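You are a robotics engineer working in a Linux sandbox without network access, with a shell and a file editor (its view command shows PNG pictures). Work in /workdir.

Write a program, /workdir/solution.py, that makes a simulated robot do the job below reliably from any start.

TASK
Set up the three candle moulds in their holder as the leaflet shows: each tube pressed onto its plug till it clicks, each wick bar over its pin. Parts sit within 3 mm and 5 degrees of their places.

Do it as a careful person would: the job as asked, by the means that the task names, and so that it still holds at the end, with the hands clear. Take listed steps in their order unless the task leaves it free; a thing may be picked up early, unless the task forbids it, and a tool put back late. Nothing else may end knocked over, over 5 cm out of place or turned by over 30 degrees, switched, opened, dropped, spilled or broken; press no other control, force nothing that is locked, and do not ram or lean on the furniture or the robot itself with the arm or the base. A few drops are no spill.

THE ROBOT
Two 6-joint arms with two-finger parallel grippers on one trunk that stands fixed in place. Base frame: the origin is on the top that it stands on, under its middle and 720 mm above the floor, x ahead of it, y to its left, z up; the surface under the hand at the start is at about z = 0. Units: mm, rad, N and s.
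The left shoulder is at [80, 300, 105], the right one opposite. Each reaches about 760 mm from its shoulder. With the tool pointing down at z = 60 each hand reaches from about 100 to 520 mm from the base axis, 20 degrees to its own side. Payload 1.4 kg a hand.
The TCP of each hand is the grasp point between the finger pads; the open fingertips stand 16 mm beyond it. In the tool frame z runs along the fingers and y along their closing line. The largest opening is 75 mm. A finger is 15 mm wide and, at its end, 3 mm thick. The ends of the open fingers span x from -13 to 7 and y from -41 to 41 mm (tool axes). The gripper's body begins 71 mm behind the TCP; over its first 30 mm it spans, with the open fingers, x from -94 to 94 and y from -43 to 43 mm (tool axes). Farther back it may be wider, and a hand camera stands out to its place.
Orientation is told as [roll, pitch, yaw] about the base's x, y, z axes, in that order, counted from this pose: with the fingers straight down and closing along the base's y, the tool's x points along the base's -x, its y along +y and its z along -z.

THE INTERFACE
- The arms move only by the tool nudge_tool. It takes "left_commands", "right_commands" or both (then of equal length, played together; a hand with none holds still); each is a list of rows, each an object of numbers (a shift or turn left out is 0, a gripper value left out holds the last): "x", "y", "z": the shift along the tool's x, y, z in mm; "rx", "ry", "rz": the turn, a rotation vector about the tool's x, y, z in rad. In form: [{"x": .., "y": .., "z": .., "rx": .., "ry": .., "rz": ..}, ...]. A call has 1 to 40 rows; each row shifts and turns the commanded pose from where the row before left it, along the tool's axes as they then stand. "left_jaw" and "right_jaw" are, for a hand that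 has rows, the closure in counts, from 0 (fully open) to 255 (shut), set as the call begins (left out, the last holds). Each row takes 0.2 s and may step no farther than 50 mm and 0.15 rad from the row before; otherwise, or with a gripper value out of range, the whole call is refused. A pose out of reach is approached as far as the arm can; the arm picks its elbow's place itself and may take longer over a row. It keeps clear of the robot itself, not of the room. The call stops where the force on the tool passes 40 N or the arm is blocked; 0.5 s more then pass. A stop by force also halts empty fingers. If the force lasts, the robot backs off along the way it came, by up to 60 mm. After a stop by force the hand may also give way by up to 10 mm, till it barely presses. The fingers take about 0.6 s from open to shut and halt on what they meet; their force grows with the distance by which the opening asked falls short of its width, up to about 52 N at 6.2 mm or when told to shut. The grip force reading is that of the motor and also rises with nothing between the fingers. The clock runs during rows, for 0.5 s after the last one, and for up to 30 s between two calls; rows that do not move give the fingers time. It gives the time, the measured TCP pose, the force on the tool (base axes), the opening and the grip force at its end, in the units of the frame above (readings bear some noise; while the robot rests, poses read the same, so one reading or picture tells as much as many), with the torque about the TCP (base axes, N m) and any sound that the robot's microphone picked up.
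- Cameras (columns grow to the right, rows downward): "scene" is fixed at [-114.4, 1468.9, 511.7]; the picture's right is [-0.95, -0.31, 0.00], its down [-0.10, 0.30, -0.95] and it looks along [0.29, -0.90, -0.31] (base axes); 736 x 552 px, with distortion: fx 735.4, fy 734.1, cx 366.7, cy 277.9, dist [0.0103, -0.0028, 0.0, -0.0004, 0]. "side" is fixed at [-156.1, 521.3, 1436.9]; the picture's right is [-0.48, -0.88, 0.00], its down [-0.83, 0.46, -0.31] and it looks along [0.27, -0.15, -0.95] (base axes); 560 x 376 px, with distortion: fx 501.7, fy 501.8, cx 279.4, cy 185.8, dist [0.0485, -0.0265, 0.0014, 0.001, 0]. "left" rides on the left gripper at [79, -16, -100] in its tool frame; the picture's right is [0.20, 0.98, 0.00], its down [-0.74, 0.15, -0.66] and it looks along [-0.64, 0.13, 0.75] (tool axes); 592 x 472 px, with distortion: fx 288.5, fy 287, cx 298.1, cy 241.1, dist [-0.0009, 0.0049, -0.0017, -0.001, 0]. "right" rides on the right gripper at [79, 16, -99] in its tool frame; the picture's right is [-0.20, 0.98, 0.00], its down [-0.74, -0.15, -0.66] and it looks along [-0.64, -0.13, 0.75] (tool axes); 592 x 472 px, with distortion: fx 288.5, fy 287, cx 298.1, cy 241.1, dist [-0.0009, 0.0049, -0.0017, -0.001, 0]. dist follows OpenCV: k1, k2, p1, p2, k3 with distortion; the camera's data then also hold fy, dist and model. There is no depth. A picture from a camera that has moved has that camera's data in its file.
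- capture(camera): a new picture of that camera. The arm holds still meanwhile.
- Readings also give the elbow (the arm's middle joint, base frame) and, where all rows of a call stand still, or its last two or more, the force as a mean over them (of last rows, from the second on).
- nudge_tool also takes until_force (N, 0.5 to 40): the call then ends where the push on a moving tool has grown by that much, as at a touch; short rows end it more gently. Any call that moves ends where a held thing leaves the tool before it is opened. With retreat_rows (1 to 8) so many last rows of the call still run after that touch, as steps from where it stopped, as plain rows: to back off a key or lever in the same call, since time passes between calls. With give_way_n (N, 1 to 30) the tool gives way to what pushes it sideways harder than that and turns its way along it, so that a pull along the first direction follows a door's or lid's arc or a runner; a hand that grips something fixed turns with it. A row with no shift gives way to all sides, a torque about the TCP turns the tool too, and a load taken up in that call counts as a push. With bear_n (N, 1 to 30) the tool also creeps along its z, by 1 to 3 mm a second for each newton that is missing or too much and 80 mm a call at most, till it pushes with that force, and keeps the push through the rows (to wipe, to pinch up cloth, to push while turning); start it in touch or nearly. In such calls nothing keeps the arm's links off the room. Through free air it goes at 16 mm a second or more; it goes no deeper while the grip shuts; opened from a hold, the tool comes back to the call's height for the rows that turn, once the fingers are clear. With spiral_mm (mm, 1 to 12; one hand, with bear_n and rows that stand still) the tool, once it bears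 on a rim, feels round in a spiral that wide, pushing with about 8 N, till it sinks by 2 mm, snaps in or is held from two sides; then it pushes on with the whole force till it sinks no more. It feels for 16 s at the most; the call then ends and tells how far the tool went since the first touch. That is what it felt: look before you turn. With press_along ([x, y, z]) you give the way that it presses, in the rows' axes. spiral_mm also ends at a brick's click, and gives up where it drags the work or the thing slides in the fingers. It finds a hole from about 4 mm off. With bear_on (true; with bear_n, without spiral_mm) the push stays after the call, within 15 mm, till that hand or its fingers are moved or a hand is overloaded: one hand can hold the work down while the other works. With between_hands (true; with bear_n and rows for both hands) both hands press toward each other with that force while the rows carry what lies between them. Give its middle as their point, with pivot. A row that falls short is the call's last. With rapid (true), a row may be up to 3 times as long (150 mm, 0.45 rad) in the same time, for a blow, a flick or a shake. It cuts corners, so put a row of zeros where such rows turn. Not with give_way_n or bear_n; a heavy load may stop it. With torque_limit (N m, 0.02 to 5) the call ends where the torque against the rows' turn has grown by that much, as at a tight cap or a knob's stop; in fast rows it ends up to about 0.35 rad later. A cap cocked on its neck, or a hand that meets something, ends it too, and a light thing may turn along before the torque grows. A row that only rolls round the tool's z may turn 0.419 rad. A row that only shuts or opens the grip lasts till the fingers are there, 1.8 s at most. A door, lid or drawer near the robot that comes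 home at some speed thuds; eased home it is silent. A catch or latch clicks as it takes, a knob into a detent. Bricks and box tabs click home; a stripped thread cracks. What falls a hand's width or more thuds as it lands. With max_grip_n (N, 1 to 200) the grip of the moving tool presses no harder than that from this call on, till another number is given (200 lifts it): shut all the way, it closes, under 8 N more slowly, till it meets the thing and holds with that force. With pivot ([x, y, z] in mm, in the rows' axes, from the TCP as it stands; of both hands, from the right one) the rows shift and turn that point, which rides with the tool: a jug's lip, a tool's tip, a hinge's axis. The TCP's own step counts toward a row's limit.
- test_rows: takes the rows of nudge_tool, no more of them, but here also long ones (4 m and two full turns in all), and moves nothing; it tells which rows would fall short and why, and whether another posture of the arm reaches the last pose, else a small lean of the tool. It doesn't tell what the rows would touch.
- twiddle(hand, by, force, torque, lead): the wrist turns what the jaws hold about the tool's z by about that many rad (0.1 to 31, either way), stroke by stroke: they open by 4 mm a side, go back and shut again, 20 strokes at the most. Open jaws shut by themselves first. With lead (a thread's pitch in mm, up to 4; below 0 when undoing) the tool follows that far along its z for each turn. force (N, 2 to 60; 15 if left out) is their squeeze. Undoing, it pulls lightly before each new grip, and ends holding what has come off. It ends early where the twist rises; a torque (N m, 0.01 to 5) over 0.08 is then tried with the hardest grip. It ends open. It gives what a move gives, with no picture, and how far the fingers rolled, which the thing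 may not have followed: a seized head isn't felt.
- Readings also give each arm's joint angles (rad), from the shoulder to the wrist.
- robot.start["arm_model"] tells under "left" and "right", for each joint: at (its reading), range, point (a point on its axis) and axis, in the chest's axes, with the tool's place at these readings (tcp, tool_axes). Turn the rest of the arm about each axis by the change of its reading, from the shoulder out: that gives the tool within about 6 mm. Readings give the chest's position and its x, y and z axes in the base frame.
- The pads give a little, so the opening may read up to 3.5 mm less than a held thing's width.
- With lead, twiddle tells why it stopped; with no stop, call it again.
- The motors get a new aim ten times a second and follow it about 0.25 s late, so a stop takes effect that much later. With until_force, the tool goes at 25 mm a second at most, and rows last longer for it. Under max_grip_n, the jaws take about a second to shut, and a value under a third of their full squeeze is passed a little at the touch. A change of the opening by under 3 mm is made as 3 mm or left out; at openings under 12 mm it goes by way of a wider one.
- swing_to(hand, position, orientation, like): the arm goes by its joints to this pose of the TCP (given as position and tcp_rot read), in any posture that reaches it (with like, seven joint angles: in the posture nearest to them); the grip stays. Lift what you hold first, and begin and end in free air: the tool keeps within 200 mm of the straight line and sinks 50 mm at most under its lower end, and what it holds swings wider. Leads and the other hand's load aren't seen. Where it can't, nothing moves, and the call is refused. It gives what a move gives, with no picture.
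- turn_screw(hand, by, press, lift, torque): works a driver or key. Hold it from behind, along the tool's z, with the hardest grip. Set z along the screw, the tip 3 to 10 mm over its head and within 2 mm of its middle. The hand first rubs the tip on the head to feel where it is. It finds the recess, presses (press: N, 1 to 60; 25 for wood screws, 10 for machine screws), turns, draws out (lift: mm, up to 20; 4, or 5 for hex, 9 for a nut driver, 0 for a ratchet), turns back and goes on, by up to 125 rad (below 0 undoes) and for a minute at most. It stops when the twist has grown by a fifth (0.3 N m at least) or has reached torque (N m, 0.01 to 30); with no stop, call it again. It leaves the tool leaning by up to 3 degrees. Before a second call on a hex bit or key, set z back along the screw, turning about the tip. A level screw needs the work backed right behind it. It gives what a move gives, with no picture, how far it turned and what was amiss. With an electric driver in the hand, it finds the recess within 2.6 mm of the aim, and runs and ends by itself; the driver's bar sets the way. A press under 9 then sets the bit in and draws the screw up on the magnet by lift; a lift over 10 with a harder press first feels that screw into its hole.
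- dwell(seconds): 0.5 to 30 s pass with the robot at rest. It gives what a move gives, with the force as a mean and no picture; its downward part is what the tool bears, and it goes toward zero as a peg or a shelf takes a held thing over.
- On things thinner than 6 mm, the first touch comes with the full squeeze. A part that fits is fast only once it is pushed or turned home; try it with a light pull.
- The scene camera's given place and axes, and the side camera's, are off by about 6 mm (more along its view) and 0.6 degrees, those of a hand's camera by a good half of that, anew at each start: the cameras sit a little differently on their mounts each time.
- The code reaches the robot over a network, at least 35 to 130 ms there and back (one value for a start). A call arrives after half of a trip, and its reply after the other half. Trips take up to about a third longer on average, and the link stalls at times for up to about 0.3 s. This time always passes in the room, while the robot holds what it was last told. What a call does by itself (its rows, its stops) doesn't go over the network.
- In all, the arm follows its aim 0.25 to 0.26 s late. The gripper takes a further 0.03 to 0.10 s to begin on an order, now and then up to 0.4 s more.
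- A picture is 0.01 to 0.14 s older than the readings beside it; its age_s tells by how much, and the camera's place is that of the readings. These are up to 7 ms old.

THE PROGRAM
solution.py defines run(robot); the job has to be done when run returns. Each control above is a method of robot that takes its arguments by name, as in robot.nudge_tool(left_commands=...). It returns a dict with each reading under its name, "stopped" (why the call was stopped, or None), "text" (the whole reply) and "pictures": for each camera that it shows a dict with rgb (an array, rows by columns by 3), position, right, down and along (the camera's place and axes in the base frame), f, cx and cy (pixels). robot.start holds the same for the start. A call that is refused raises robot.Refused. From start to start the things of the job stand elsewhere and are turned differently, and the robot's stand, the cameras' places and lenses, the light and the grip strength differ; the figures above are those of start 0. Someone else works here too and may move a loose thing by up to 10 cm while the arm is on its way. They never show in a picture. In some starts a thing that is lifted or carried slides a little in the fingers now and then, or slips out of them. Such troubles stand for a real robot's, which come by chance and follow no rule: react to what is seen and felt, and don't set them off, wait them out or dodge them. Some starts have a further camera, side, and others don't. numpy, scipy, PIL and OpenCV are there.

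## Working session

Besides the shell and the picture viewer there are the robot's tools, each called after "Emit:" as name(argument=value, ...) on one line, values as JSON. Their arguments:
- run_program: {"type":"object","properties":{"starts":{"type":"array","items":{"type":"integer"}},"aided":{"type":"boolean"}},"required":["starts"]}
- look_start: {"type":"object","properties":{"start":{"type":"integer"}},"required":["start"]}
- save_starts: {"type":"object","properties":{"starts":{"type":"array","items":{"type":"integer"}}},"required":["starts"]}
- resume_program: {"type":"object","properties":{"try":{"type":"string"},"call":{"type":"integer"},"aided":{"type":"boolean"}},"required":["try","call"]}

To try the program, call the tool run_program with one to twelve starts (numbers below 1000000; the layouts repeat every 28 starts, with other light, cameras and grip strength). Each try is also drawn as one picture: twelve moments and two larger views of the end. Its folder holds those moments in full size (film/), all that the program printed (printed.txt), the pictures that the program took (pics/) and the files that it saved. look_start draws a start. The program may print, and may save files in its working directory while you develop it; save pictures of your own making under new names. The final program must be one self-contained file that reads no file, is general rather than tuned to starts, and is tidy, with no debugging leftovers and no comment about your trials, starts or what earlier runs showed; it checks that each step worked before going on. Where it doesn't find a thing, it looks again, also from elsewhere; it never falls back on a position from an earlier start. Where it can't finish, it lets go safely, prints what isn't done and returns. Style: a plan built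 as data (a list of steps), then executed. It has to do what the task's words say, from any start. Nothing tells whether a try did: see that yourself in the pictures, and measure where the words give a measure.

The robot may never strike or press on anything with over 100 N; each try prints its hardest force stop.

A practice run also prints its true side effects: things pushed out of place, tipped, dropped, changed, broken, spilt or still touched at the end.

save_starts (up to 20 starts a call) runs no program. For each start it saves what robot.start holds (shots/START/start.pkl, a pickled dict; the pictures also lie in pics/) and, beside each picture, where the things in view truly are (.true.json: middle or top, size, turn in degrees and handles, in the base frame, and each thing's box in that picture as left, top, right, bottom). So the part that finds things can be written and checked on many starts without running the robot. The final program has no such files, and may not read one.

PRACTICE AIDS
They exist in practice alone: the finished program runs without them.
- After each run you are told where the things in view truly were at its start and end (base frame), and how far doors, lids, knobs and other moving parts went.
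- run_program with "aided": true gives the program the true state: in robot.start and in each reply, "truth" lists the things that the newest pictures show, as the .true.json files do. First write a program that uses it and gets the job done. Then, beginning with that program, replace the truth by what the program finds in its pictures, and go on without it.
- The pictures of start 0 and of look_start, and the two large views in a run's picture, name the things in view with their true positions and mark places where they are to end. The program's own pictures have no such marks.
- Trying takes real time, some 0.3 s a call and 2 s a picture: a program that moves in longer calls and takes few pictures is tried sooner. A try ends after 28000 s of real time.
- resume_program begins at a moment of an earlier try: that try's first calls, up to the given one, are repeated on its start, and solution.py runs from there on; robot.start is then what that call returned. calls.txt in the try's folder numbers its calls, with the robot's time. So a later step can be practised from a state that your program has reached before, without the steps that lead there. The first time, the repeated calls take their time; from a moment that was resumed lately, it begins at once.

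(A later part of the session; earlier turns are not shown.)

```bash
cd /workdir; mkdir -p dev; cat > dev/tab.py <<'E'
import json,glob,os,pickle,numpy as np
for s in sorted(int(x) for x in os.listdir('shots')):
    if not os.path.exists(f'shots/{s}/start.pkl'): continue
    st=pickle.load(open(f'shots/{s}/start.pkl','rb'))
    t=json.load(open(f'shots/{s}/pics/000_scene.true.json'))['things']
    print('start',s,list(st['pictures']),'scene',st['pictures']['scene']['position'],st['pictures']['scene']['rgb'].shape, st['pictures']['scene']['f'],'side',st['pictures'].get('side',{}).get('position'), 'L',st['left_position'],st['pictures']['left']['rgb'].shape,st['pictures']['left']['f'])
    print('   ',' | '.join(f"{x['name'].replace(' mould','').replace(' wick','')} {x['centre'][0]:.0f},{x['centre'][1]:.0f} y{x['yaw']:.0f} t{x['tilt']}" for x in sorted(t,key=lambda x:x['name'][::-1])))
    print('   ', {tuple(x['size']) for x in t})
E
python3 dev/tab.py
```

```text
start 0 ['scene', 'right', 'left', 'side'] scene [-114.4 1468.9  511.7] (552, 736, 3) 735.4 side [-156.1  521.3 1436.9] L [396.6, 295.1, 112.6] (472, 592, 3) 288.5
    middle tube 420,286 y-69 t90 | slim tube 203,59 y148 t90 | stout tube 402,-235 y-11 t90 | middle plug 278,545 y-50 t0 | slim plug 138,511 y-177 t0 | stout plug 304,676 y160 t0 | middle bar 200,301 y-161 t0 | long bar 438,82 y37 t0 | short bar 174,145 y-10 t0 | leaflet 615,466 y-85 t0
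    {(420.0, 193.0, 265.0), (54.0, 14.0, 17.0), (45.0, 45.0, 100.0), (74.0, 14.0, 17.0), (50.0, 50.0, 137.0), (60.0, 60.0, 107.0), (40.0, 40.0, 167.0), (55.0, 55.0, 70.0), (35.0, 35.0, 130.0), (64.0, 14.0, 17.0)}
start 1 ['scene', 'right', 'left', 'side'] scene [ 476.5 1357.5  406.9] (552, 736, 3) 735.4 side [ 299.   -48.2 1089.1] L [397.7, 295.1, 112.7] (472, 592, 3) 288.5
    middle tube 173,-80 y40 t90 | slim tube 341,-164 y156 t90 | stout tube 232,149 y-152 t90 | middle plug 591,427 y-46 t0 | slim plug 408,297 y94 t0 | stout plug 422,-31 y-170 t0 | middle bar 255,300 y-121 t0 | long bar 565,199 y-5 t0 | short bar 18,-122 y-105 t0 | leaflet 742,40 y-129 t0
    {(420.0, 193.0, 265.0), (54.0, 14.0, 17.0), (45.0, 45.0, 100.0), (74.0, 14.0, 17.0), (50.0, 50.0, 137.0), (60.0, 60.0, 107.0), (40.0, 40.0, 167.0), (55.0, 55.0, 70.0), (35.0, 35.0, 130.0), (64.0, 14.0, 17.0)}
start 2 ['scene', 'right', 'left', 'side'] scene [ 517.5 1085.5  481. ] (552, 736, 3) 678.4 side [ 234.7  525.7 1109.4] L [188.0, 629.4, 110.4] (472, 592, 3) 288.5
    middle tube -80,-126 y10 t90 | slim tube 102,128 y-125 t90 | stout tube 105,-53 y-1 t90 | middle plug 493,277 y31 t0 | slim plug 261,201 y6 t0 | stout plug 666,435 y-156 t0 | middle bar 553,525 y-178 t0 | long bar 357,301 y99 t0 | short bar 358,-44 y-113 t0
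    {(54.0, 14.0, 17.0), (45.0, 45.0, 100.0), (74.0, 14.0, 17.0), (50.0, 50.0, 137.0), (60.0, 60.0, 107.0), (40.0, 40.0, 167.0), (55.0, 55.0, 70.0), (35.0, 35.0, 130.0), (64.0, 14.0, 17.0)}
start 3 ['scene', 'right', 'left', 'side'] scene [1209.9  392.1  423.1] (552, 736, 3) 612.7 side [ 313.   303.6 1055. ] L [397.1, 295.5, 124.4] (472, 592, 3) 288.5
    middle tube 344,-156 y-57 t90 | slim tube 118,-138 y118 t90 | stout tube 263,180 y-104 t90 | middle plug 691,-77 y-43 t0 | slim plug 472,138 y-25 t0 | stout plug 481,-141 y153 t0 | middle bar 368,115 y-97 t0 | long bar 214,-141 y132 t0 | short bar 489,64 y-98 t0 | leaflet 584,-352 y-175 t0
    {(420.0, 193.0, 265.0), (54.0, 14.0, 17.0), (45.0, 45.0, 100.0), (74.0, 14.0, 17.0), (50.0, 50.0, 137.0), (60.0, 60.0, 107.0), (40.0, 40.0, 167.0), (55.0, 55.0, 70.0), (35.0, 35.0, 130.0), (64.0, 14.0, 17.0)}
start 4 ['scene', 'right', 'left', 'side'] scene [ 432.4 1027.2  395.8] (552, 736, 3) 735.3 side [ 587.3  -86.3 1033.7] L [398.2, 295.3, 114.8] (472, 592, 3) 288.5
    middle tube 292,-6 y150 t90 | slim tube 399,119 y-138 t90 | stout tube 188,-89 y-7 t90 | middle plug 692,373 y131 t0 | slim plug 522,232 y-51 t0 | stout plug 605,326 y175 t0 | middle bar 142,199 y67 t0 | long bar 267,235 y-161 t0 | short bar 85,123 y-15 t0 | leaflet 703,111 y-126 t0
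    {(420.0, 193.0, 265.0), (54.0, 14.0, 17.0), (45.0, 45.0, 100.0), (74.0, 14.0, 17.0), (50.0, 50.0, 137.0), (60.0, 60.0, 107.0), (40.0, 40.0, 167.0), (55.0, 55.0, 70.0), (35.0, 35.0, 130.0), (64.0, 14.0, 17.0)}
start 5 ['scene', 'right', 'left', 'side'] scene [1125.9 1548.4  425.7] (552, 736, 3) 735.4 side [ 284.7  617.1 1316.5] L [399.0, 295.3, 119.5] (472, 592, 3) 288.5
    middle tube 222,-118 y-160 t90 | slim tube 185,27 y2 t90 | stout tube 322,-62 y-43 t90 | middle plug 701,258 y-24 t0 | slim plug 595,169 y71 t0 | stout plug 336,253 y-159 t0 | middle bar 445,473 y-122 t0 | long bar 393,23 y-13 t0 | short bar 107,-109 y-155 t0 | leaflet 672,-8 y-141 t0
    {(420.0, 193.0, 265.0), (54.0, 14.0, 17.0), (45.0, 45.0, 100.0), (74.0, 14.0, 17.0), (50.0, 50.0, 137.0), (60.0, 60.0, 107.0), (40.0, 40.0, 167.0), (55.0, 55.0, 70.0), (35.0, 35.0, 130.0), (64.0, 14.0, 17.0)}
start 6 ['scene', 'right', 'left', 'side'] scene [ -265.4 -1020.8   408.1] (552, 736, 3) 689.1 side [-184.6   47.1 1425.4] L [396.0, 295.3, 112.5] (472, 592, 3) 288.5
    middle tube 189,-269 y-118 t90 | slim tube 415,-297 y58 t90 | stout tube 222,-654 y-106 t90 | middle plug 183,123 y-69 t0 | slim plug 234,207 y12 t0 | stout plug 412,-123 y-124 t0 | middle bar 178,-427 y-70 t0 | long bar 271,-21 y-73 t0 | short bar 351,-494 y-108 t0 | leaflet 593,-114 y-91 t0
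    {(420.0, 193.0, 265.0), (54.0, 14.0, 17.0), (45.0, 45.0, 100.0), (74.0, 14.0, 17.0), (50.0, 50.0, 137.0), (60.0, 60.0, 107.0), (40.0, 40.0, 167.0), (55.0, 55.0, 70.0), (35.0, 35.0, 130.0), (64.0, 14.0, 17.0)}
start 7 ['scene', 'right', 'left', 'side'] scene [599.  931.4 321. ] (552, 736, 3) 555.4 side [ 306.4  -54.6 1020.7] L [398.3, 295.5, 114.6] (472, 592, 3) 288.5
    middle tube 75,-98 y-3 t90 | slim tube 125,203 y63 t90 | stout tube 226,5 y-62 t90 | middle plug 251,362 y-16 t0 | slim plug 503,221 y140 t0 | stout plug 537,295 y136 t0 | middle bar 389,88 y-97 t0 | long bar 421,160 y165 t0 | short bar 68,92 y-124 t0 | leaflet 587,41 y-136 t0
    {(420.0, 193.0, 265.0), (54.0, 14.0, 17.0), (45.0, 45.0, 100.0), (74.0, 14.0, 17.0), (50.0, 50.0, 137.0), (60.0, 60.0, 107.0), (40.0, 40.0, 167.0), (55.0, 55.0, 70.0), (35.0, 35.0, 130.0), (64.0, 14.0, 17.0)}
start 9 ['scene', 'right', 'left', 'side'] scene [ 625.4 1090.8  339.3] (552, 736, 3) 603.5 side [ 445.9   25.5 1106.8] L [395.5, 295.5, 112.4] (472, 592, 3) 288.5
    middle tube 465,59 y-132 t90 | slim tube 155,110 y-89 t90 | stout tube 143,-165 y-41 t90 | middle plug 770,410 y-9 t0 | slim plug 510,301 y-17 t0 | stout plug 368,299 y151 t0 | middle bar 391,54 y40 t0 | long bar 265,166 y-78 t0 | short bar 555,111 y164 t0 | leaflet 671,-48 y-138 t0
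    {(420.0, 193.0, 265.0), (54.0, 14.0, 17.0), (45.0, 45.0, 100.0), (74.0, 14.0, 17.0), (50.0, 50.0, 137.0), (60.0, 60.0, 107.0), (40.0, 40.0, 167.0), (55.0, 55.0, 70.0), (35.0, 35.0, 130.0), (64.0, 14.0, 17.0)}
start 10 ['scene', 'right', 'left', 'side'] scene [696.2 911.  490.4] (552, 736, 3) 627.6 side [  81.6   52.7 1080.3] L [160.3, 541.8, 123.7] (472, 592, 3) 288.5
    middle tube 196,159 y-165 t90 | slim tube 460,39 y-138 t90 | stout tube 199,-190 y129 t90 | middle plug 285,574 y113 t0 | slim plug 239,341 y-170 t0 | stout plug 292,459 y-174 t0 | middle bar 465,241 y-33 t0 | long bar 152,415 y120 t0 | short bar 291,2 y-61 t0
    {(54.0, 14.0, 17.0), (45.0, 45.0, 100.0), (74.0, 14.0, 17.0), (50.0, 50.0, 137.0), (60.0, 60.0, 107.0), (40.0, 40.0, 167.0), (55.0, 55.0, 70.0), (35.0, 35.0, 130.0), (64.0, 14.0, 17.0)}
start 11 ['scene', 'right', 'left', 'side'] scene [ 416.6 1076.2  467.2] (552, 736, 3) 735.4 side [ 103.7  275.  1099.3] L [396.0, 295.0, 113.0] (472, 592, 3) 288.5
    middle tube 86,113 y-142 t90 | slim tube 268,-164 y139 t90 | stout tube 384,-35 y135 t90 | middle plug 581,484 y-102 t0 | slim plug 558,224 y-38 t0 | stout plug 678,335 y130 t0 | middle bar 292,164 y-67 t0 | long bar 445,386 y167 t0 | short bar 102,-109 y75 t0 | leaflet 745,26 y-138 t0
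    {(420.0, 193.0, 265.0), (54.0, 14.0, 17.0), (45.0, 45.0, 100.0), (74.0, 14.0, 17.0), (50.0, 50.0, 137.0), (60.0, 60.0, 107.0), (40.0, 40.0, 167.0), (55.0, 55.0, 70.0), (35.0, 35.0, 130.0), (64.0, 14.0, 17.0)}
start 12 ['scene', 'right', 'left', 'side'] scene [ 961.3 1060.6  387.3] (552, 736, 3) 735.4 side [ -51.8  377.3 1442.9] L [396.9, 294.7, 113.2] (472, 592, 3) 288.5
    middle tube 276,-27 y153 t90 | slim tube 382,-229 y141 t90 | stout tube 128,85 y-135 t90 | middle plug 485,480 y4 t0 | slim plug 694,491 y4 t0 | stout plug 572,238 y-89 t0 | middle bar 447,317 y163 t0 | long bar 442,27 y126 t0 | short bar 516,128 y-160 t0 | leaflet 621,-15 y-137 t0
    {(420.0, 193.0, 265.0), (54.0, 14.0, 17.0), (45.0, 45.0, 100.0), (74.0, 14.0, 17.0), (50.0, 50.0, 137.0), (60.0, 60.0, 107.0), (40.0, 40.0, 167.0), (55.0, 55.0, 70.0), (35.0, 35.0, 130.0), (64.0, 14.0, 17.0)}
start 13 ['scene', 'right', 'left', 'side'] scene [-509.6 -142.8  411.2] (552, 736, 3) 564.5 side [ 310.2  590.4 1398.7] L [395.9, 294.7, 114.0] (472, 592, 3) 288.5
    middle tube 403,29 y29 t90 | slim tube 276,-152 y-147 t90 | stout tube 328,256 y75 t90 | middle plug 529,458 y-59 t0 | slim plug 394,313 y-40 t0 | stout plug 393,435 y-72 t0 | middle bar 566,345 y-173 t0 | long bar 620,279 y-134 t0 | short bar 133,-118 y171 t0 | leaflet 633,-25 y-145 t0
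    {(420.0, 193.0, 265.0), (54.0, 14.0, 17.0), (45.0, 45.0, 100.0), (74.0, 14.0, 17.0), (50.0, 50.0, 137.0), (60.0, 60.0, 107.0), (40.0, 40.0, 167.0), (55.0, 55.0, 70.0), (35.0, 35.0, 130.0), (64.0, 14.0, 17.0)}
start 14 ['scene', 'right', 'left', 'side'] scene [ -601.5 -1174.6   562.4] (552, 736, 3) 735.4 side [-151.7   59.1 1443. ] L [398.5, 295.6, 116.2] (472, 592, 3) 288.5
    middle tube 357,-604 y85 t90 | slim tube 229,-583 y-77 t90 | stout tube 155,-447 y-120 t90 | middle plug 240,82 y-127 t0 | slim plug 139,-77 y128 t0 | stout plug 417,-181 y104 t0 | middle bar 314,-29 y-51 t0 | long bar 387,-269 y-25 t0 | short bar 119,-142 y-174 t0 | leaflet 591,-28 y-89 t0
    {(420.0, 193.0, 265.0), (54.0, 14.0, 17.0), (45.0, 45.0, 100.0), (74.0, 14.0, 17.0), (50.0, 50.0, 137.0), (60.0, 60.0, 107.0), (40.0, 40.0, 167.0), (55.0, 55.0, 70.0), (35.0, 35.0, 130.0), (64.0, 14.0, 17.0)}
start 15 ['scene', 'right', 'left', 'side'] scene [ 433.3 1038.2  545.6] (552, 736, 3) 578.4 side [ 439.6   22.7 1110.9] L [396.4, 294.8, 111.8] (472, 592, 3) 288.5
    middle tube 64,-113 y-23 t90 | slim tube 136,16 y-123 t90 | stout tube 267,-180 y114 t90 | middle plug 707,483 y-69 t0 | slim plug 258,153 y-86 t0 | stout plug 570,276 y58 t0 | middle bar 268,343 y-10 t0 | long bar 392,-20 y-92 t0 | short bar 380,-108 y140 t0 | leaflet 746,50 y-128 t0
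    {(420.0, 193.0, 265.0), (54.0, 14.0, 17.0), (45.0, 45.0, 100.0), (74.0, 14.0, 17.0), (50.0, 50.0, 137.0), (60.0, 60.0, 107.0), (40.0, 40.0, 167.0), (55.0, 55.0, 70.0), (35.0, 35.0, 130.0), (64.0, 14.0, 17.0)}
start 16 ['scene', 'right', 'left', 'side'] scene [ 806.5 1040.9  366.1] (552, 736, 3) 634.0 side [ 105.   406.5 1104.4] L [188.5, 628.8, 114.4] (472, 592, 3) 288.5
    middle tube 173,-78 y-82 t90 | slim tube 141,161 y70 t90 | stout tube 316,275 y-68 t90 | middle plug 542,305 y44 t0 | slim plug 452,561 y15 t0 | stout plug 600,419 y74 t0 | middle bar 646,315 y70 t0 | long bar 338,475 y105 t0 | short bar 376,55 y-65 t0 | leaflet 639,49 y-131 t0
    {(420.0, 193.0, 265.0), (54.0, 14.0, 17.0), (45.0, 45.0, 100.0), (74.0, 14.0, 17.0), (50.0, 50.0, 137.0), (60.0, 60.0, 107.0), (40.0, 40.0, 167.0), (55.0, 55.0, 70.0), (35.0, 35.0, 130.0), (64.0, 14.0, 17.0)}
start 17 ['scene', 'right', 'left', 'side'] scene [   29.1 -1171.8   437.6] (552, 736, 3) 735.4 side [-143.4    8.3 1474.2] L [397.1, 295.3, 115.2] (472, 592, 3) 288.5
    middle tube 312,-430 y-93 t90 | slim tube 314,-662 y-81 t90 | stout tube 193,-438 y-178 t90 | middle plug 160,-6 y134 t0 | slim plug 391,-230 y75 t0 | stout plug 294,101 y9 t0 | middle bar 127,-175 y-83 t0 | long bar 432,-353 y18 t0 | short bar 204,-136 y-105 t0 | leaflet 555,-40 y-85 t0
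    {(420.0, 193.0, 265.0), (54.0, 14.0, 17.0), (45.0, 45.0, 100.0), (74.0, 14.0, 17.0), (50.0, 50.0, 137.0), (60.0, 60.0, 107.0), (40.0, 40.0, 167.0), (55.0, 55.0, 70.0), (35.0, 35.0, 130.0), (64.0, 14.0, 17.0)}
start 18 ['scene', 'right', 'left', 'side'] scene [1207.3  571.3  557.1] (552, 736, 3) 735.4 side [ 511.5  412.4 1064.8] L [397.0, 294.6, 126.3] (472, 592, 3) 288.5
    middle tube 391,-96 y2 t90 | slim tube 207,-205 y91 t90 | stout tube 227,-56 y15 t90 | middle plug 780,195 y-3 t0 | slim plug 589,21 y-69 t0 | stout plug 746,-38 y-124 t0 | middle bar 527,92 y-29 t0 | long bar 526,222 y169 t0 | short bar 293,189 y15 t0 | leaflet 632,-250 y-180 t0
    {(420.0, 193.0, 265.0), (54.0, 14.0, 17.0), (45.0, 45.0, 100.0), (74.0, 14.0, 17.0), (50.0, 50.0, 137.0), (60.0, 60.0, 107.0), (40.0, 40.0, 167.0), (55.0, 55.0, 70.0), (35.0, 35.0, 130.0), (64.0, 14.0, 17.0)}
start 19 ['scene', 'right', 'left', 'side'] scene [-1171.8  -637.2   535.5] (552, 736, 3) 735.4 side [ 264.4  655.2 1398.9] L [396.5, 295.4, 112.6] (472, 592, 3) 288.5
    middle tube 348,-24 y-126 t90 | slim tube 328,53 y112 t0 | stout tube 0,-130 y-166 t90 | middle plug 508,365 y-91 t0 | slim plug 577,505 y-123 t0 | stout plug 336,317 y-88 t0 | middle bar 480,147 y56 t0 | long bar 227,258 y-46 t0 | short bar 389,-118 y-105 t0 | leaflet 651,43 y-128 t0
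    {(420.0, 193.0, 265.0), (54.0, 14.0, 17.0), (45.0, 45.0, 100.0), (74.0, 14.0, 17.0), (50.0, 50.0, 137.0), (60.0, 60.0, 107.0), (40.0, 40.0, 167.0), (55.0, 55.0, 70.0), (35.0, 35.0, 130.0), (64.0, 14.0, 17.0)}
start 20 ['scene', 'right', 'left', 'side'] scene [1197.8  555.2  319.4] (552, 736, 3) 735.4 side [ 761.9 1732.9 1562.1] L [398.5, 295.0, 109.6] (472, 592, 3) 288.5
    middle tube 187,-7 y105 t90 | slim tube 333,-65 y-137 t90 | stout tube 337,-208 y-150 t90 | middle plug 636,390 y145 t0 | slim plug 577,179 y92 t0 | stout plug 589,315 y-122 t0 | middle bar 303,366 y41 t0 | long bar 412,23 y-84 t0 | short bar 255,196 y78 t0 | leaflet 670,37 y-136 t0
    {(420.0, 193.0, 265.0), (54.0, 14.0, 17.0), (45.0, 45.0, 100.0), (74.0, 14.0, 17.0), (50.0, 50.0, 137.0), (60.0, 60.0, 107.0), (40.0, 40.0, 167.0), (55.0, 55.0, 70.0), (35.0, 35.0, 130.0), (64.0, 14.0, 17.0)}
start 21 ['scene', 'right', 'left', 'side'] scene [-541.7 -177.3  333.6] (552, 736, 3) 548.0 side [ -88.7  434.6 1399.1] L [394.6, 295.1, 113.1] (472, 592, 3) 288.5
    middle tube 299,-115 y-44 t90 | slim tube 247,-179 y-78 t90 | stout tube 110,-37 y155 t90 | middle plug 465,285 y-46 t0 | slim plug 267,374 y-91 t0 | stout plug 622,377 y138 t0 | middle bar 231,195 y121 t0 | long bar 457,126 y-95 t0 | short bar 343,-45 y91 t0 | leaflet 606,-13 y-139 t0
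    {(420.0, 193.0, 265.0), (54.0, 14.0, 17.0), (45.0, 45.0, 100.0), (74.0, 14.0, 17.0), (50.0, 50.0, 137.0), (60.0, 60.0, 107.0), (40.0, 40.0, 167.0), (55.0, 55.0, 70.0), (35.0, 35.0, 130.0), (64.0, 14.0, 17.0)}
start 22 ['scene', 'right', 'left', 'side'] scene [-310.8 -246.6  539.4] (552, 736, 3) 725.0 side [ 434.1 -111.3 1407.8] L [393.8, 295.6, 116.0] (472, 592, 3) 288.5
    middle tube 318,-204 y-116 t90 | slim tube 334,-77 y23 t90 | stout tube 276,309 y-46 t90 | middle plug 557,127 y-40 t0 | slim plug 623,441 y-58 t0 | stout plug 544,286 y-127 t0 | middle bar 137,133 y-81 t0 | long bar 160,-5 y10 t0 | short bar 419,278 y-157 t0 | leaflet 653,-32 y-123 t0
    {(420.0, 193.0, 265.0), (54.0, 14.0, 17.0), (45.0, 45.0, 100.0), (74.0, 14.0, 17.0), (50.0, 50.0, 137.0), (60.0, 60.0, 107.0), (40.0, 40.0, 167.0), (55.0, 55.0, 70.0), (35.0, 35.0, 130.0), (64.0, 14.0, 17.0)}
start 23 ['scene', 'right', 'left', 'side'] scene [ 342.2 1128.1  363.2] (552, 736, 3) 641.2 side [  77.2  423.  1058.6] L [396.9, 294.6, 124.4] (472, 592, 3) 288.5
    middle tube 145,-16 y-120 t90 | slim tube 159,188 y124 t90 | stout tube 278,284 y89 t90 | middle plug 360,351 y-155 t0 | slim plug 436,400 y-5 t0 | stout plug 656,358 y-35 t0 | middle bar 542,220 y-90 t0 | long bar 534,419 y94 t0 | short bar 398,-42 y58 t0 | leaflet 683,61 y-126 t0
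    {(420.0, 193.0, 265.0), (54.0, 14.0, 17.0), (45.0, 45.0, 100.0), (74.0, 14.0, 17.0), (50.0, 50.0, 137.0), (60.0, 60.0, 107.0), (40.0, 40.0, 167.0), (55.0, 55.0, 70.0), (35.0, 35.0, 130.0), (64.0, 14.0, 17.0)}
start 24 ['scene', 'right', 'left', 'side'] scene [-620.3   82.   446.5] (552, 736, 3) 547.4 side [  21.9  460.9 1442.8] L [396.1, 295.3, 112.5] (472, 592, 3) 288.5
    middle tube 232,169 y-53 t0 | slim tube 416,8 y-87 t90 | stout tube 142,113 y-143 t90 | middle plug 543,331 y-45 t0 | slim plug 634,216 y155 t0 | stout plug 334,497 y64 t0 | middle bar 408,307 y-84 t0 | long bar 493,94 y146 t0 | short bar 356,239 y-121 t0 | leaflet 707,3 y-130 t0
    {(420.0, 193.0, 265.0), (54.0, 14.0, 17.0), (45.0, 45.0, 100.0), (74.0, 14.0, 17.0), (50.0, 50.0, 137.0), (60.0, 60.0, 107.0), (40.0, 40.0, 167.0), (55.0, 55.0, 70.0), (35.0, 35.0, 130.0), (64.0, 14.0, 17.0)}
start 25 ['scene', 'right', 'left', 'side'] scene [-480.9    7.3  449.7] (552, 736, 3) 607.8 side [ 170.9  662.5 1385.4] L [397.4, 295.3, 104.9] (472, 592, 3) 288.5
    middle tube 301,-50 y-2 t90 | slim tube 301,238 y-77 t90 | stout tube 217,41 y81 t90 | middle plug 649,362 y130 t0 | slim plug 526,72 y31 t0 | stout plug 437,311 y7 t0 | middle bar 177,137 y-177 t0 | long bar 597,286 y-139 t0 | short bar 437,-33 y-66 t0
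    {(54.0, 14.0, 17.0), (45.0, 45.0, 100.0), (74.0, 14.0, 17.0), (50.0, 50.0, 137.0), (60.0, 60.0, 107.0), (40.0, 40.0, 167.0), (55.0, 55.0, 70.0), (35.0, 35.0, 130.0), (64.0, 14.0, 17.0)}
start 26 ['scene', 'right', 'left', 'side'] scene [1234.   166.1  444.3] (552, 736, 3) 656.9 side [ 232.2  261.5 1150.1] L [391.9, 294.5, 114.6] (472, 592, 3) 288.5
    middle tube -110,84 y-120 t90 | slim tube 94,120 y-10 t90 | stout tube 136,45 y180 t90 | middle plug 686,6 y138 t0 | slim plug 461,103 y131 t0 | stout plug 255,-160 y148 t0 | middle bar 458,-119 y169 t0 | long bar 149,-163 y122 t0 | short bar 487,-8 y-29 t0 | leaflet 589,-309 y-177 t0
    {(420.0, 193.0, 265.0), (54.0, 14.0, 17.0), (45.0, 45.0, 100.0), (74.0, 14.0, 17.0), (50.0, 50.0, 137.0), (60.0, 60.0, 107.0), (40.0, 40.0, 167.0), (55.0, 55.0, 70.0), (35.0, 35.0, 130.0), (64.0, 14.0, 17.0)}
start 27 ['scene', 'right', 'left', 'side'] scene [-618.4  803.5  403.1] (552, 736, 3) 735.4 side [-109.8 -480.4 1391.3] L [397.7, 295.2, 107.3] (472, 592, 3) 288.5
    middle tube 307,-581 y172 t90 | slim tube 413,-425 y-166 t90 | stout tube 242,-435 y-80 t90 | middle plug 169,-142 y81 t0 | slim plug 259,9 y111 t0 | stout plug 198,150 y-84 t0 | middle bar 379,-71 y169 t0 | long bar 106,-447 y-177 t0 | short bar 385,-315 y119 t0 | leaflet 576,30 y-80 t0
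    {(420.0, 193.0, 265.0), (54.0, 14.0, 17.0), (45.0, 45.0, 100.0), (74.0, 14.0, 17.0), (50.0, 50.0, 137.0), (60.0, 60.0, 107.0), (40.0, 40.0, 167.0), (55.0, 55.0, 70.0), (35.0, 35.0, 130.0), (64.0, 14.0, 17.0)}
start 28 ['scene', 'right', 'left', 'side'] scene [  27.8 1138.5  477.8] (552, 736, 3) 611.2 side [ 238.2  -98.2 1489.7] L [396.9, 295.0, 112.1] (472, 592, 3) 288.5
    middle tube 420,286 y-69 t90 | slim tube 203,59 y148 t90 | stout tube 402,-235 y-11 t90 | middle plug 278,545 y-50 t0 | slim plug 138,511 y-177 t0 | stout plug 304,676 y160 t0 | middle bar 200,301 y-161 t0 | long bar 438,82 y37 t0 | short bar 174,145 y-10 t0 | leaflet 615,466 y-85 t0
    {(420.0, 193.0, 265.0), (54.0, 14.0, 17.0), (45.0, 45.0, 100.0), (74.0, 14.0, 17.0), (50.0, 50.0, 137.0), (60.0, 60.0, 107.0), (40.0, 40.0, 167.0), (55.0, 55.0, 70.0), (35.0, 35.0, 130.0), (64.0, 14.0, 17.0)}
start 29 ['scene', 'right', 'left', 'side'] scene [-810.1 -272.4  555.9] (552, 736, 3) 735.4 side [-144.7   99.2 1357.9] L [397.8, 295.3, 113.0] (472, 592, 3) 288.5
    middle tube 173,-80 y40 t90 | slim tube 341,-164 y156 t90 | stout tube 232,149 y-152 t90 | middle plug 591,427 y-46 t0 | slim plug 408,297 y94 t0 | stout plug 422,-31 y-170 t0 | middle bar 255,300 y-121 t0 | long bar 565,199 y-5 t0 | short bar 18,-122 y-105 t0 | leaflet 742,40 y-129 t0
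    {(420.0, 193.0, 265.0), (54.0, 14.0, 17.0), (45.0, 45.0, 100.0), (74.0, 14.0, 17.0), (50.0, 50.0, 137.0), (60.0, 60.0, 107.0), (40.0, 40.0, 167.0), (55.0, 55.0, 70.0), (35.0, 35.0, 130.0), (64.0, 14.0, 17.0)}
start 36 ['scene', 'right', 'left', 'side'] scene [1202.4  239.7  526.3] (552, 736, 3) 564.6 side [ 373.4  205.9 1112.9] L [398.4, 295.3, 118.4] (472, 592, 3) 288.5
    middle tube -72,-116 y107 t90 | slim tube 114,-79 y-90 t90 | stout tube 227,-142 y12 t90 | middle plug 487,145 y54 t0 | slim plug 757,-38 y-39 t0 | stout plug 633,120 y53 t0 | middle bar 166,40 y25 t0 | long bar 31,-152 y-98 t0 | short bar 364,-180 y-110 t0 | leaflet 628,-276 y169 t0
    {(420.0, 193.0, 265.0), (54.0, 14.0, 17.0), (45.0, 45.0, 100.0), (74.0, 14.0, 17.0), (50.0, 50.0, 137.0), (60.0, 60.0, 107.0), (40.0, 40.0, 167.0), (55.0, 55.0, 70.0), (35.0, 35.0, 130.0), (64.0, 14.0, 17.0)}
```

```bash
cd /workdir; cat > dev/sheet.py <<'E'
import sys,cv2,numpy as np
# sheet.py out cols width files...
out=sys.argv[1]; cols=int(sys.argv[2]); w=int(sys.argv[3]); fs=sys.argv[4:]
ims=[]
for f in fs:
    im=cv2.imread(f); 
    if im is None: continue
    h=int(im.shape[0]*w/im.shape[1]); im=cv2.resize(im,(w,h),interpolation=cv2.INTER_AREA if w<im.shape[1] else cv2.INTER_CUBIC)
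    lab=f.replace('shots/','').replace('runs/','').replace('/pics','')[-34:]
    cv2.putText(im,lab,(3,14),0,0.45,(0,0,0),3);cv2.putText(im,lab,(3,14),0,0.45,(0,255,255),1)
    ims.append(im)
H=max(i.shape[0] for i in ims)
rows=(len(ims)+cols-1)//cols
S=np.zeros((rows*H,cols*w,3),np.uint8)
for k,i in enumerate(ims): S[k//cols*H:k//cols*H+i.shape[0],k%cols*w:(k%cols+1)*w]=i
cv2.imwrite(out,S)
E
python3 dev/sheet.py pics/a.png 3 640 $(for s in 2 3 4 6 7 9 10 13 14; do echo shots/$s/pics/000_scene.png; done); python3 dev/sheet.py pics/b.png 3 560 $(for s in 1 2 3 6 7 9 19 20 24; do echo shots/$s/pics/000_side.png; done)
```

```text
(no output)
```

View /workdir/pics/a.png

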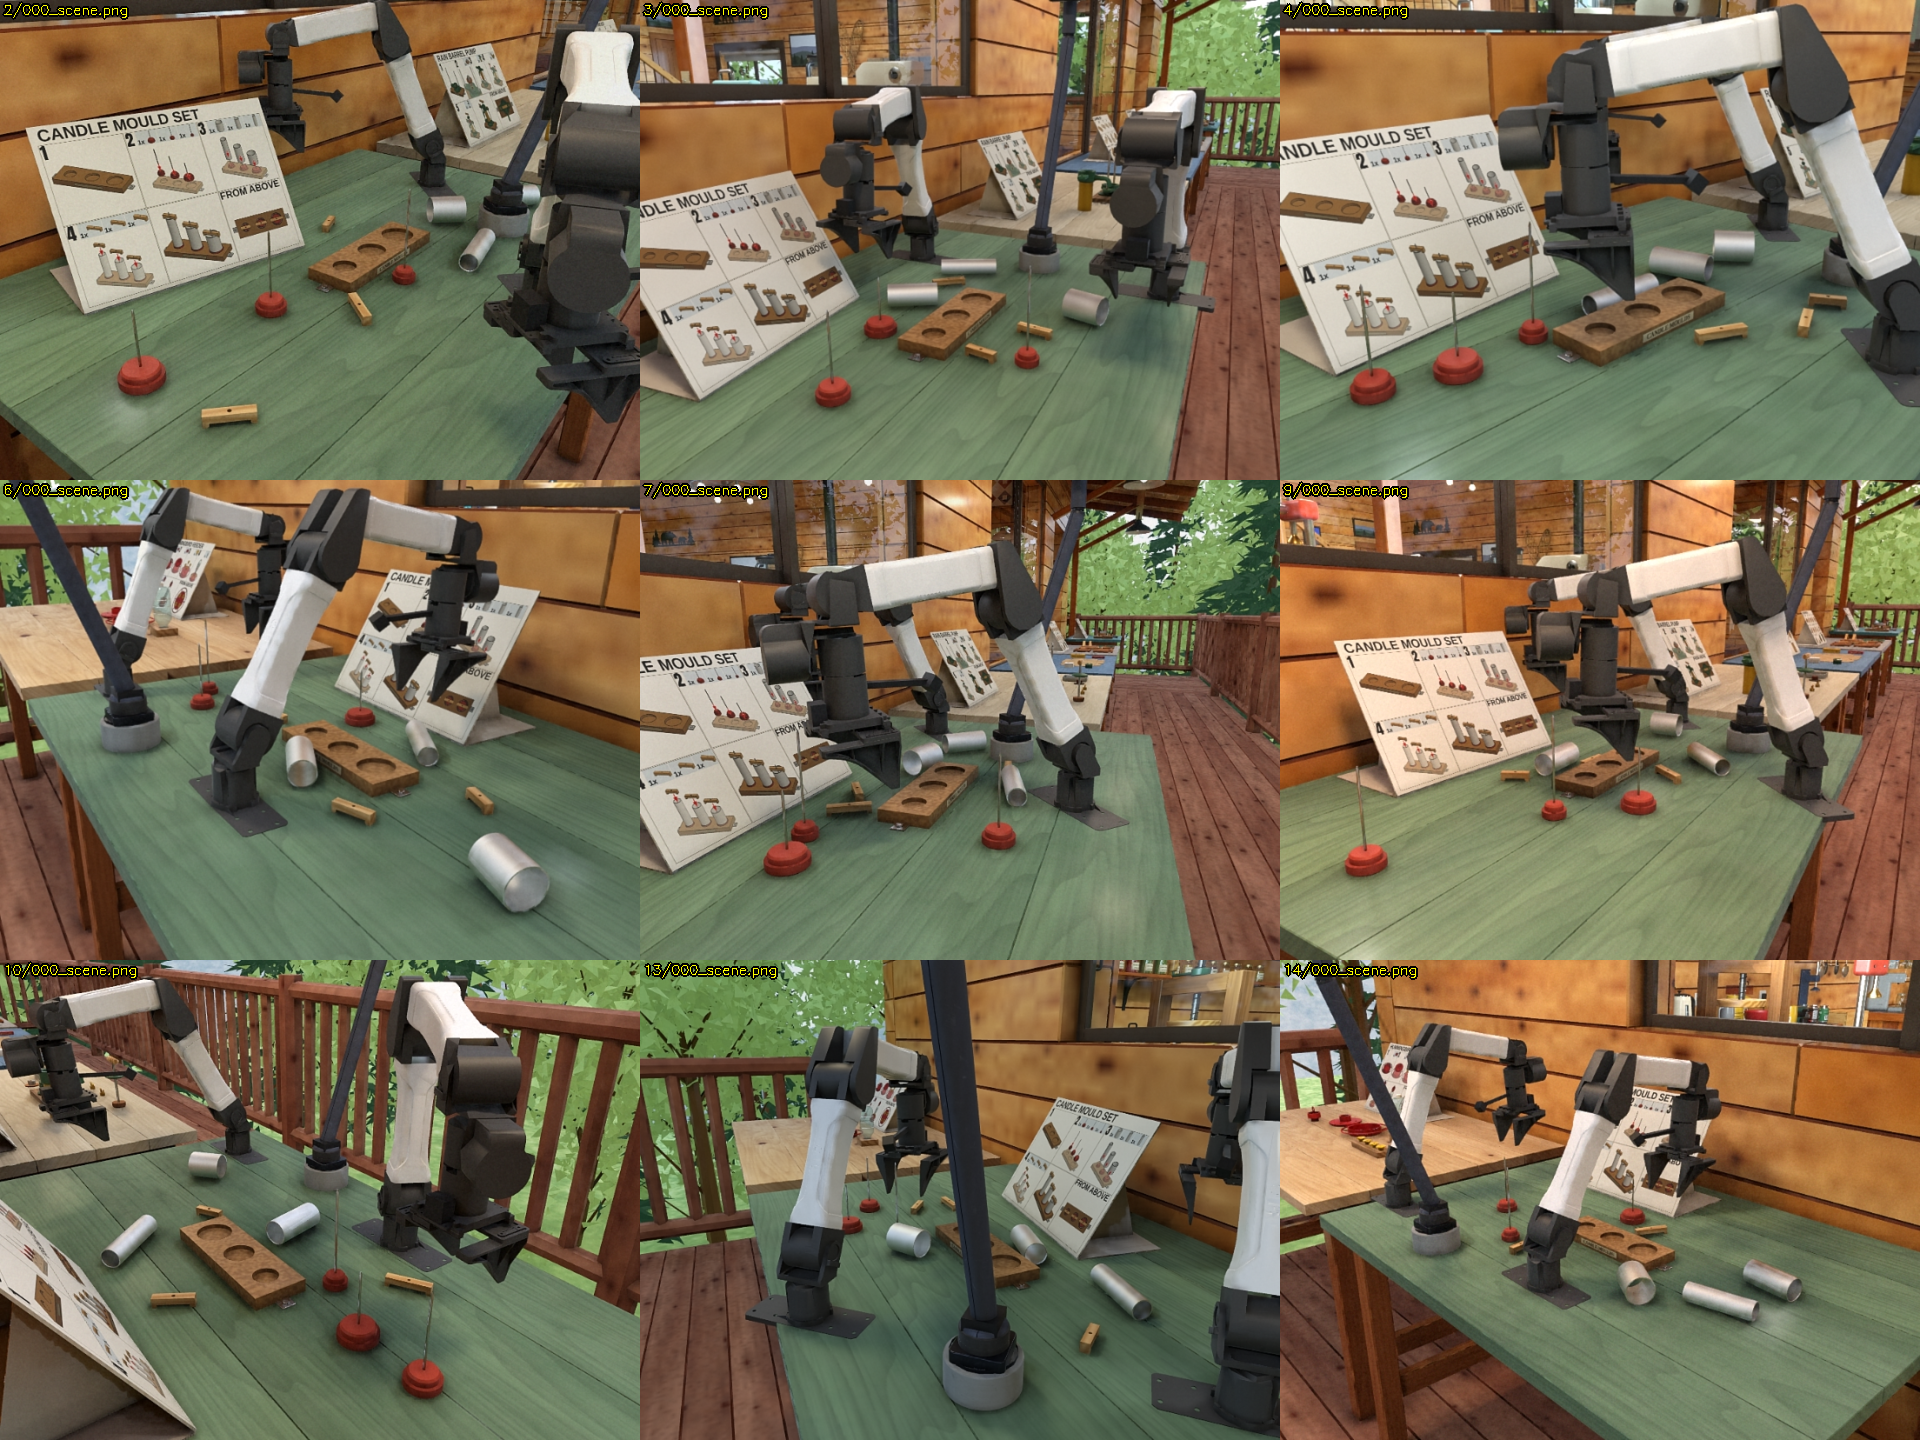

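View /workdir/pics/b.png

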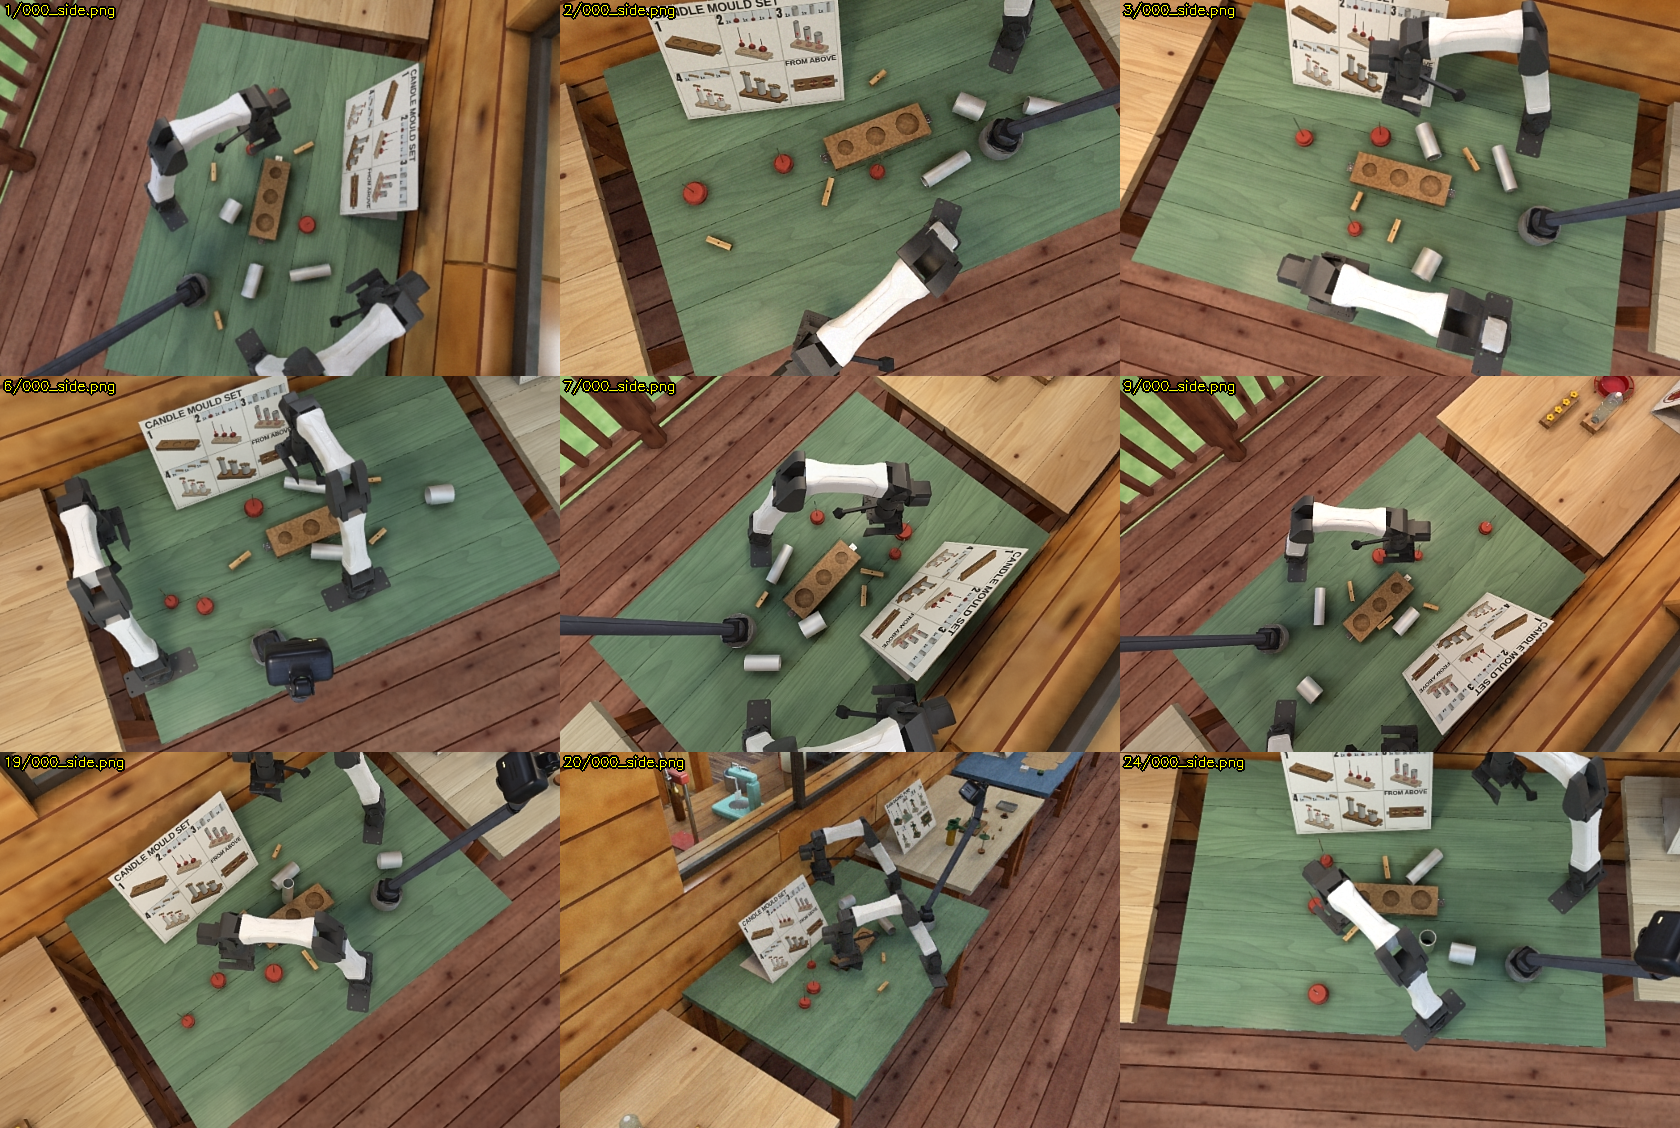

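```bash
cd /workdir; python3 -c "
import cv2
im=cv2.imread('shots/2/pics/000_scene.png')[100:370,20:360]
cv2.imwrite('pics/a.png',cv2.resize(im,None,fx=4,fy=4,interpolation=cv2.INTER_CUBIC))
"; python3 dev/sheet.py pics/b.png 4 480 $(for s in 1 3 4 7 9 13 19 22 23 24 25 16; do echo shots/$s/pics/000_left.png; done)
```

```text
(no output)
```

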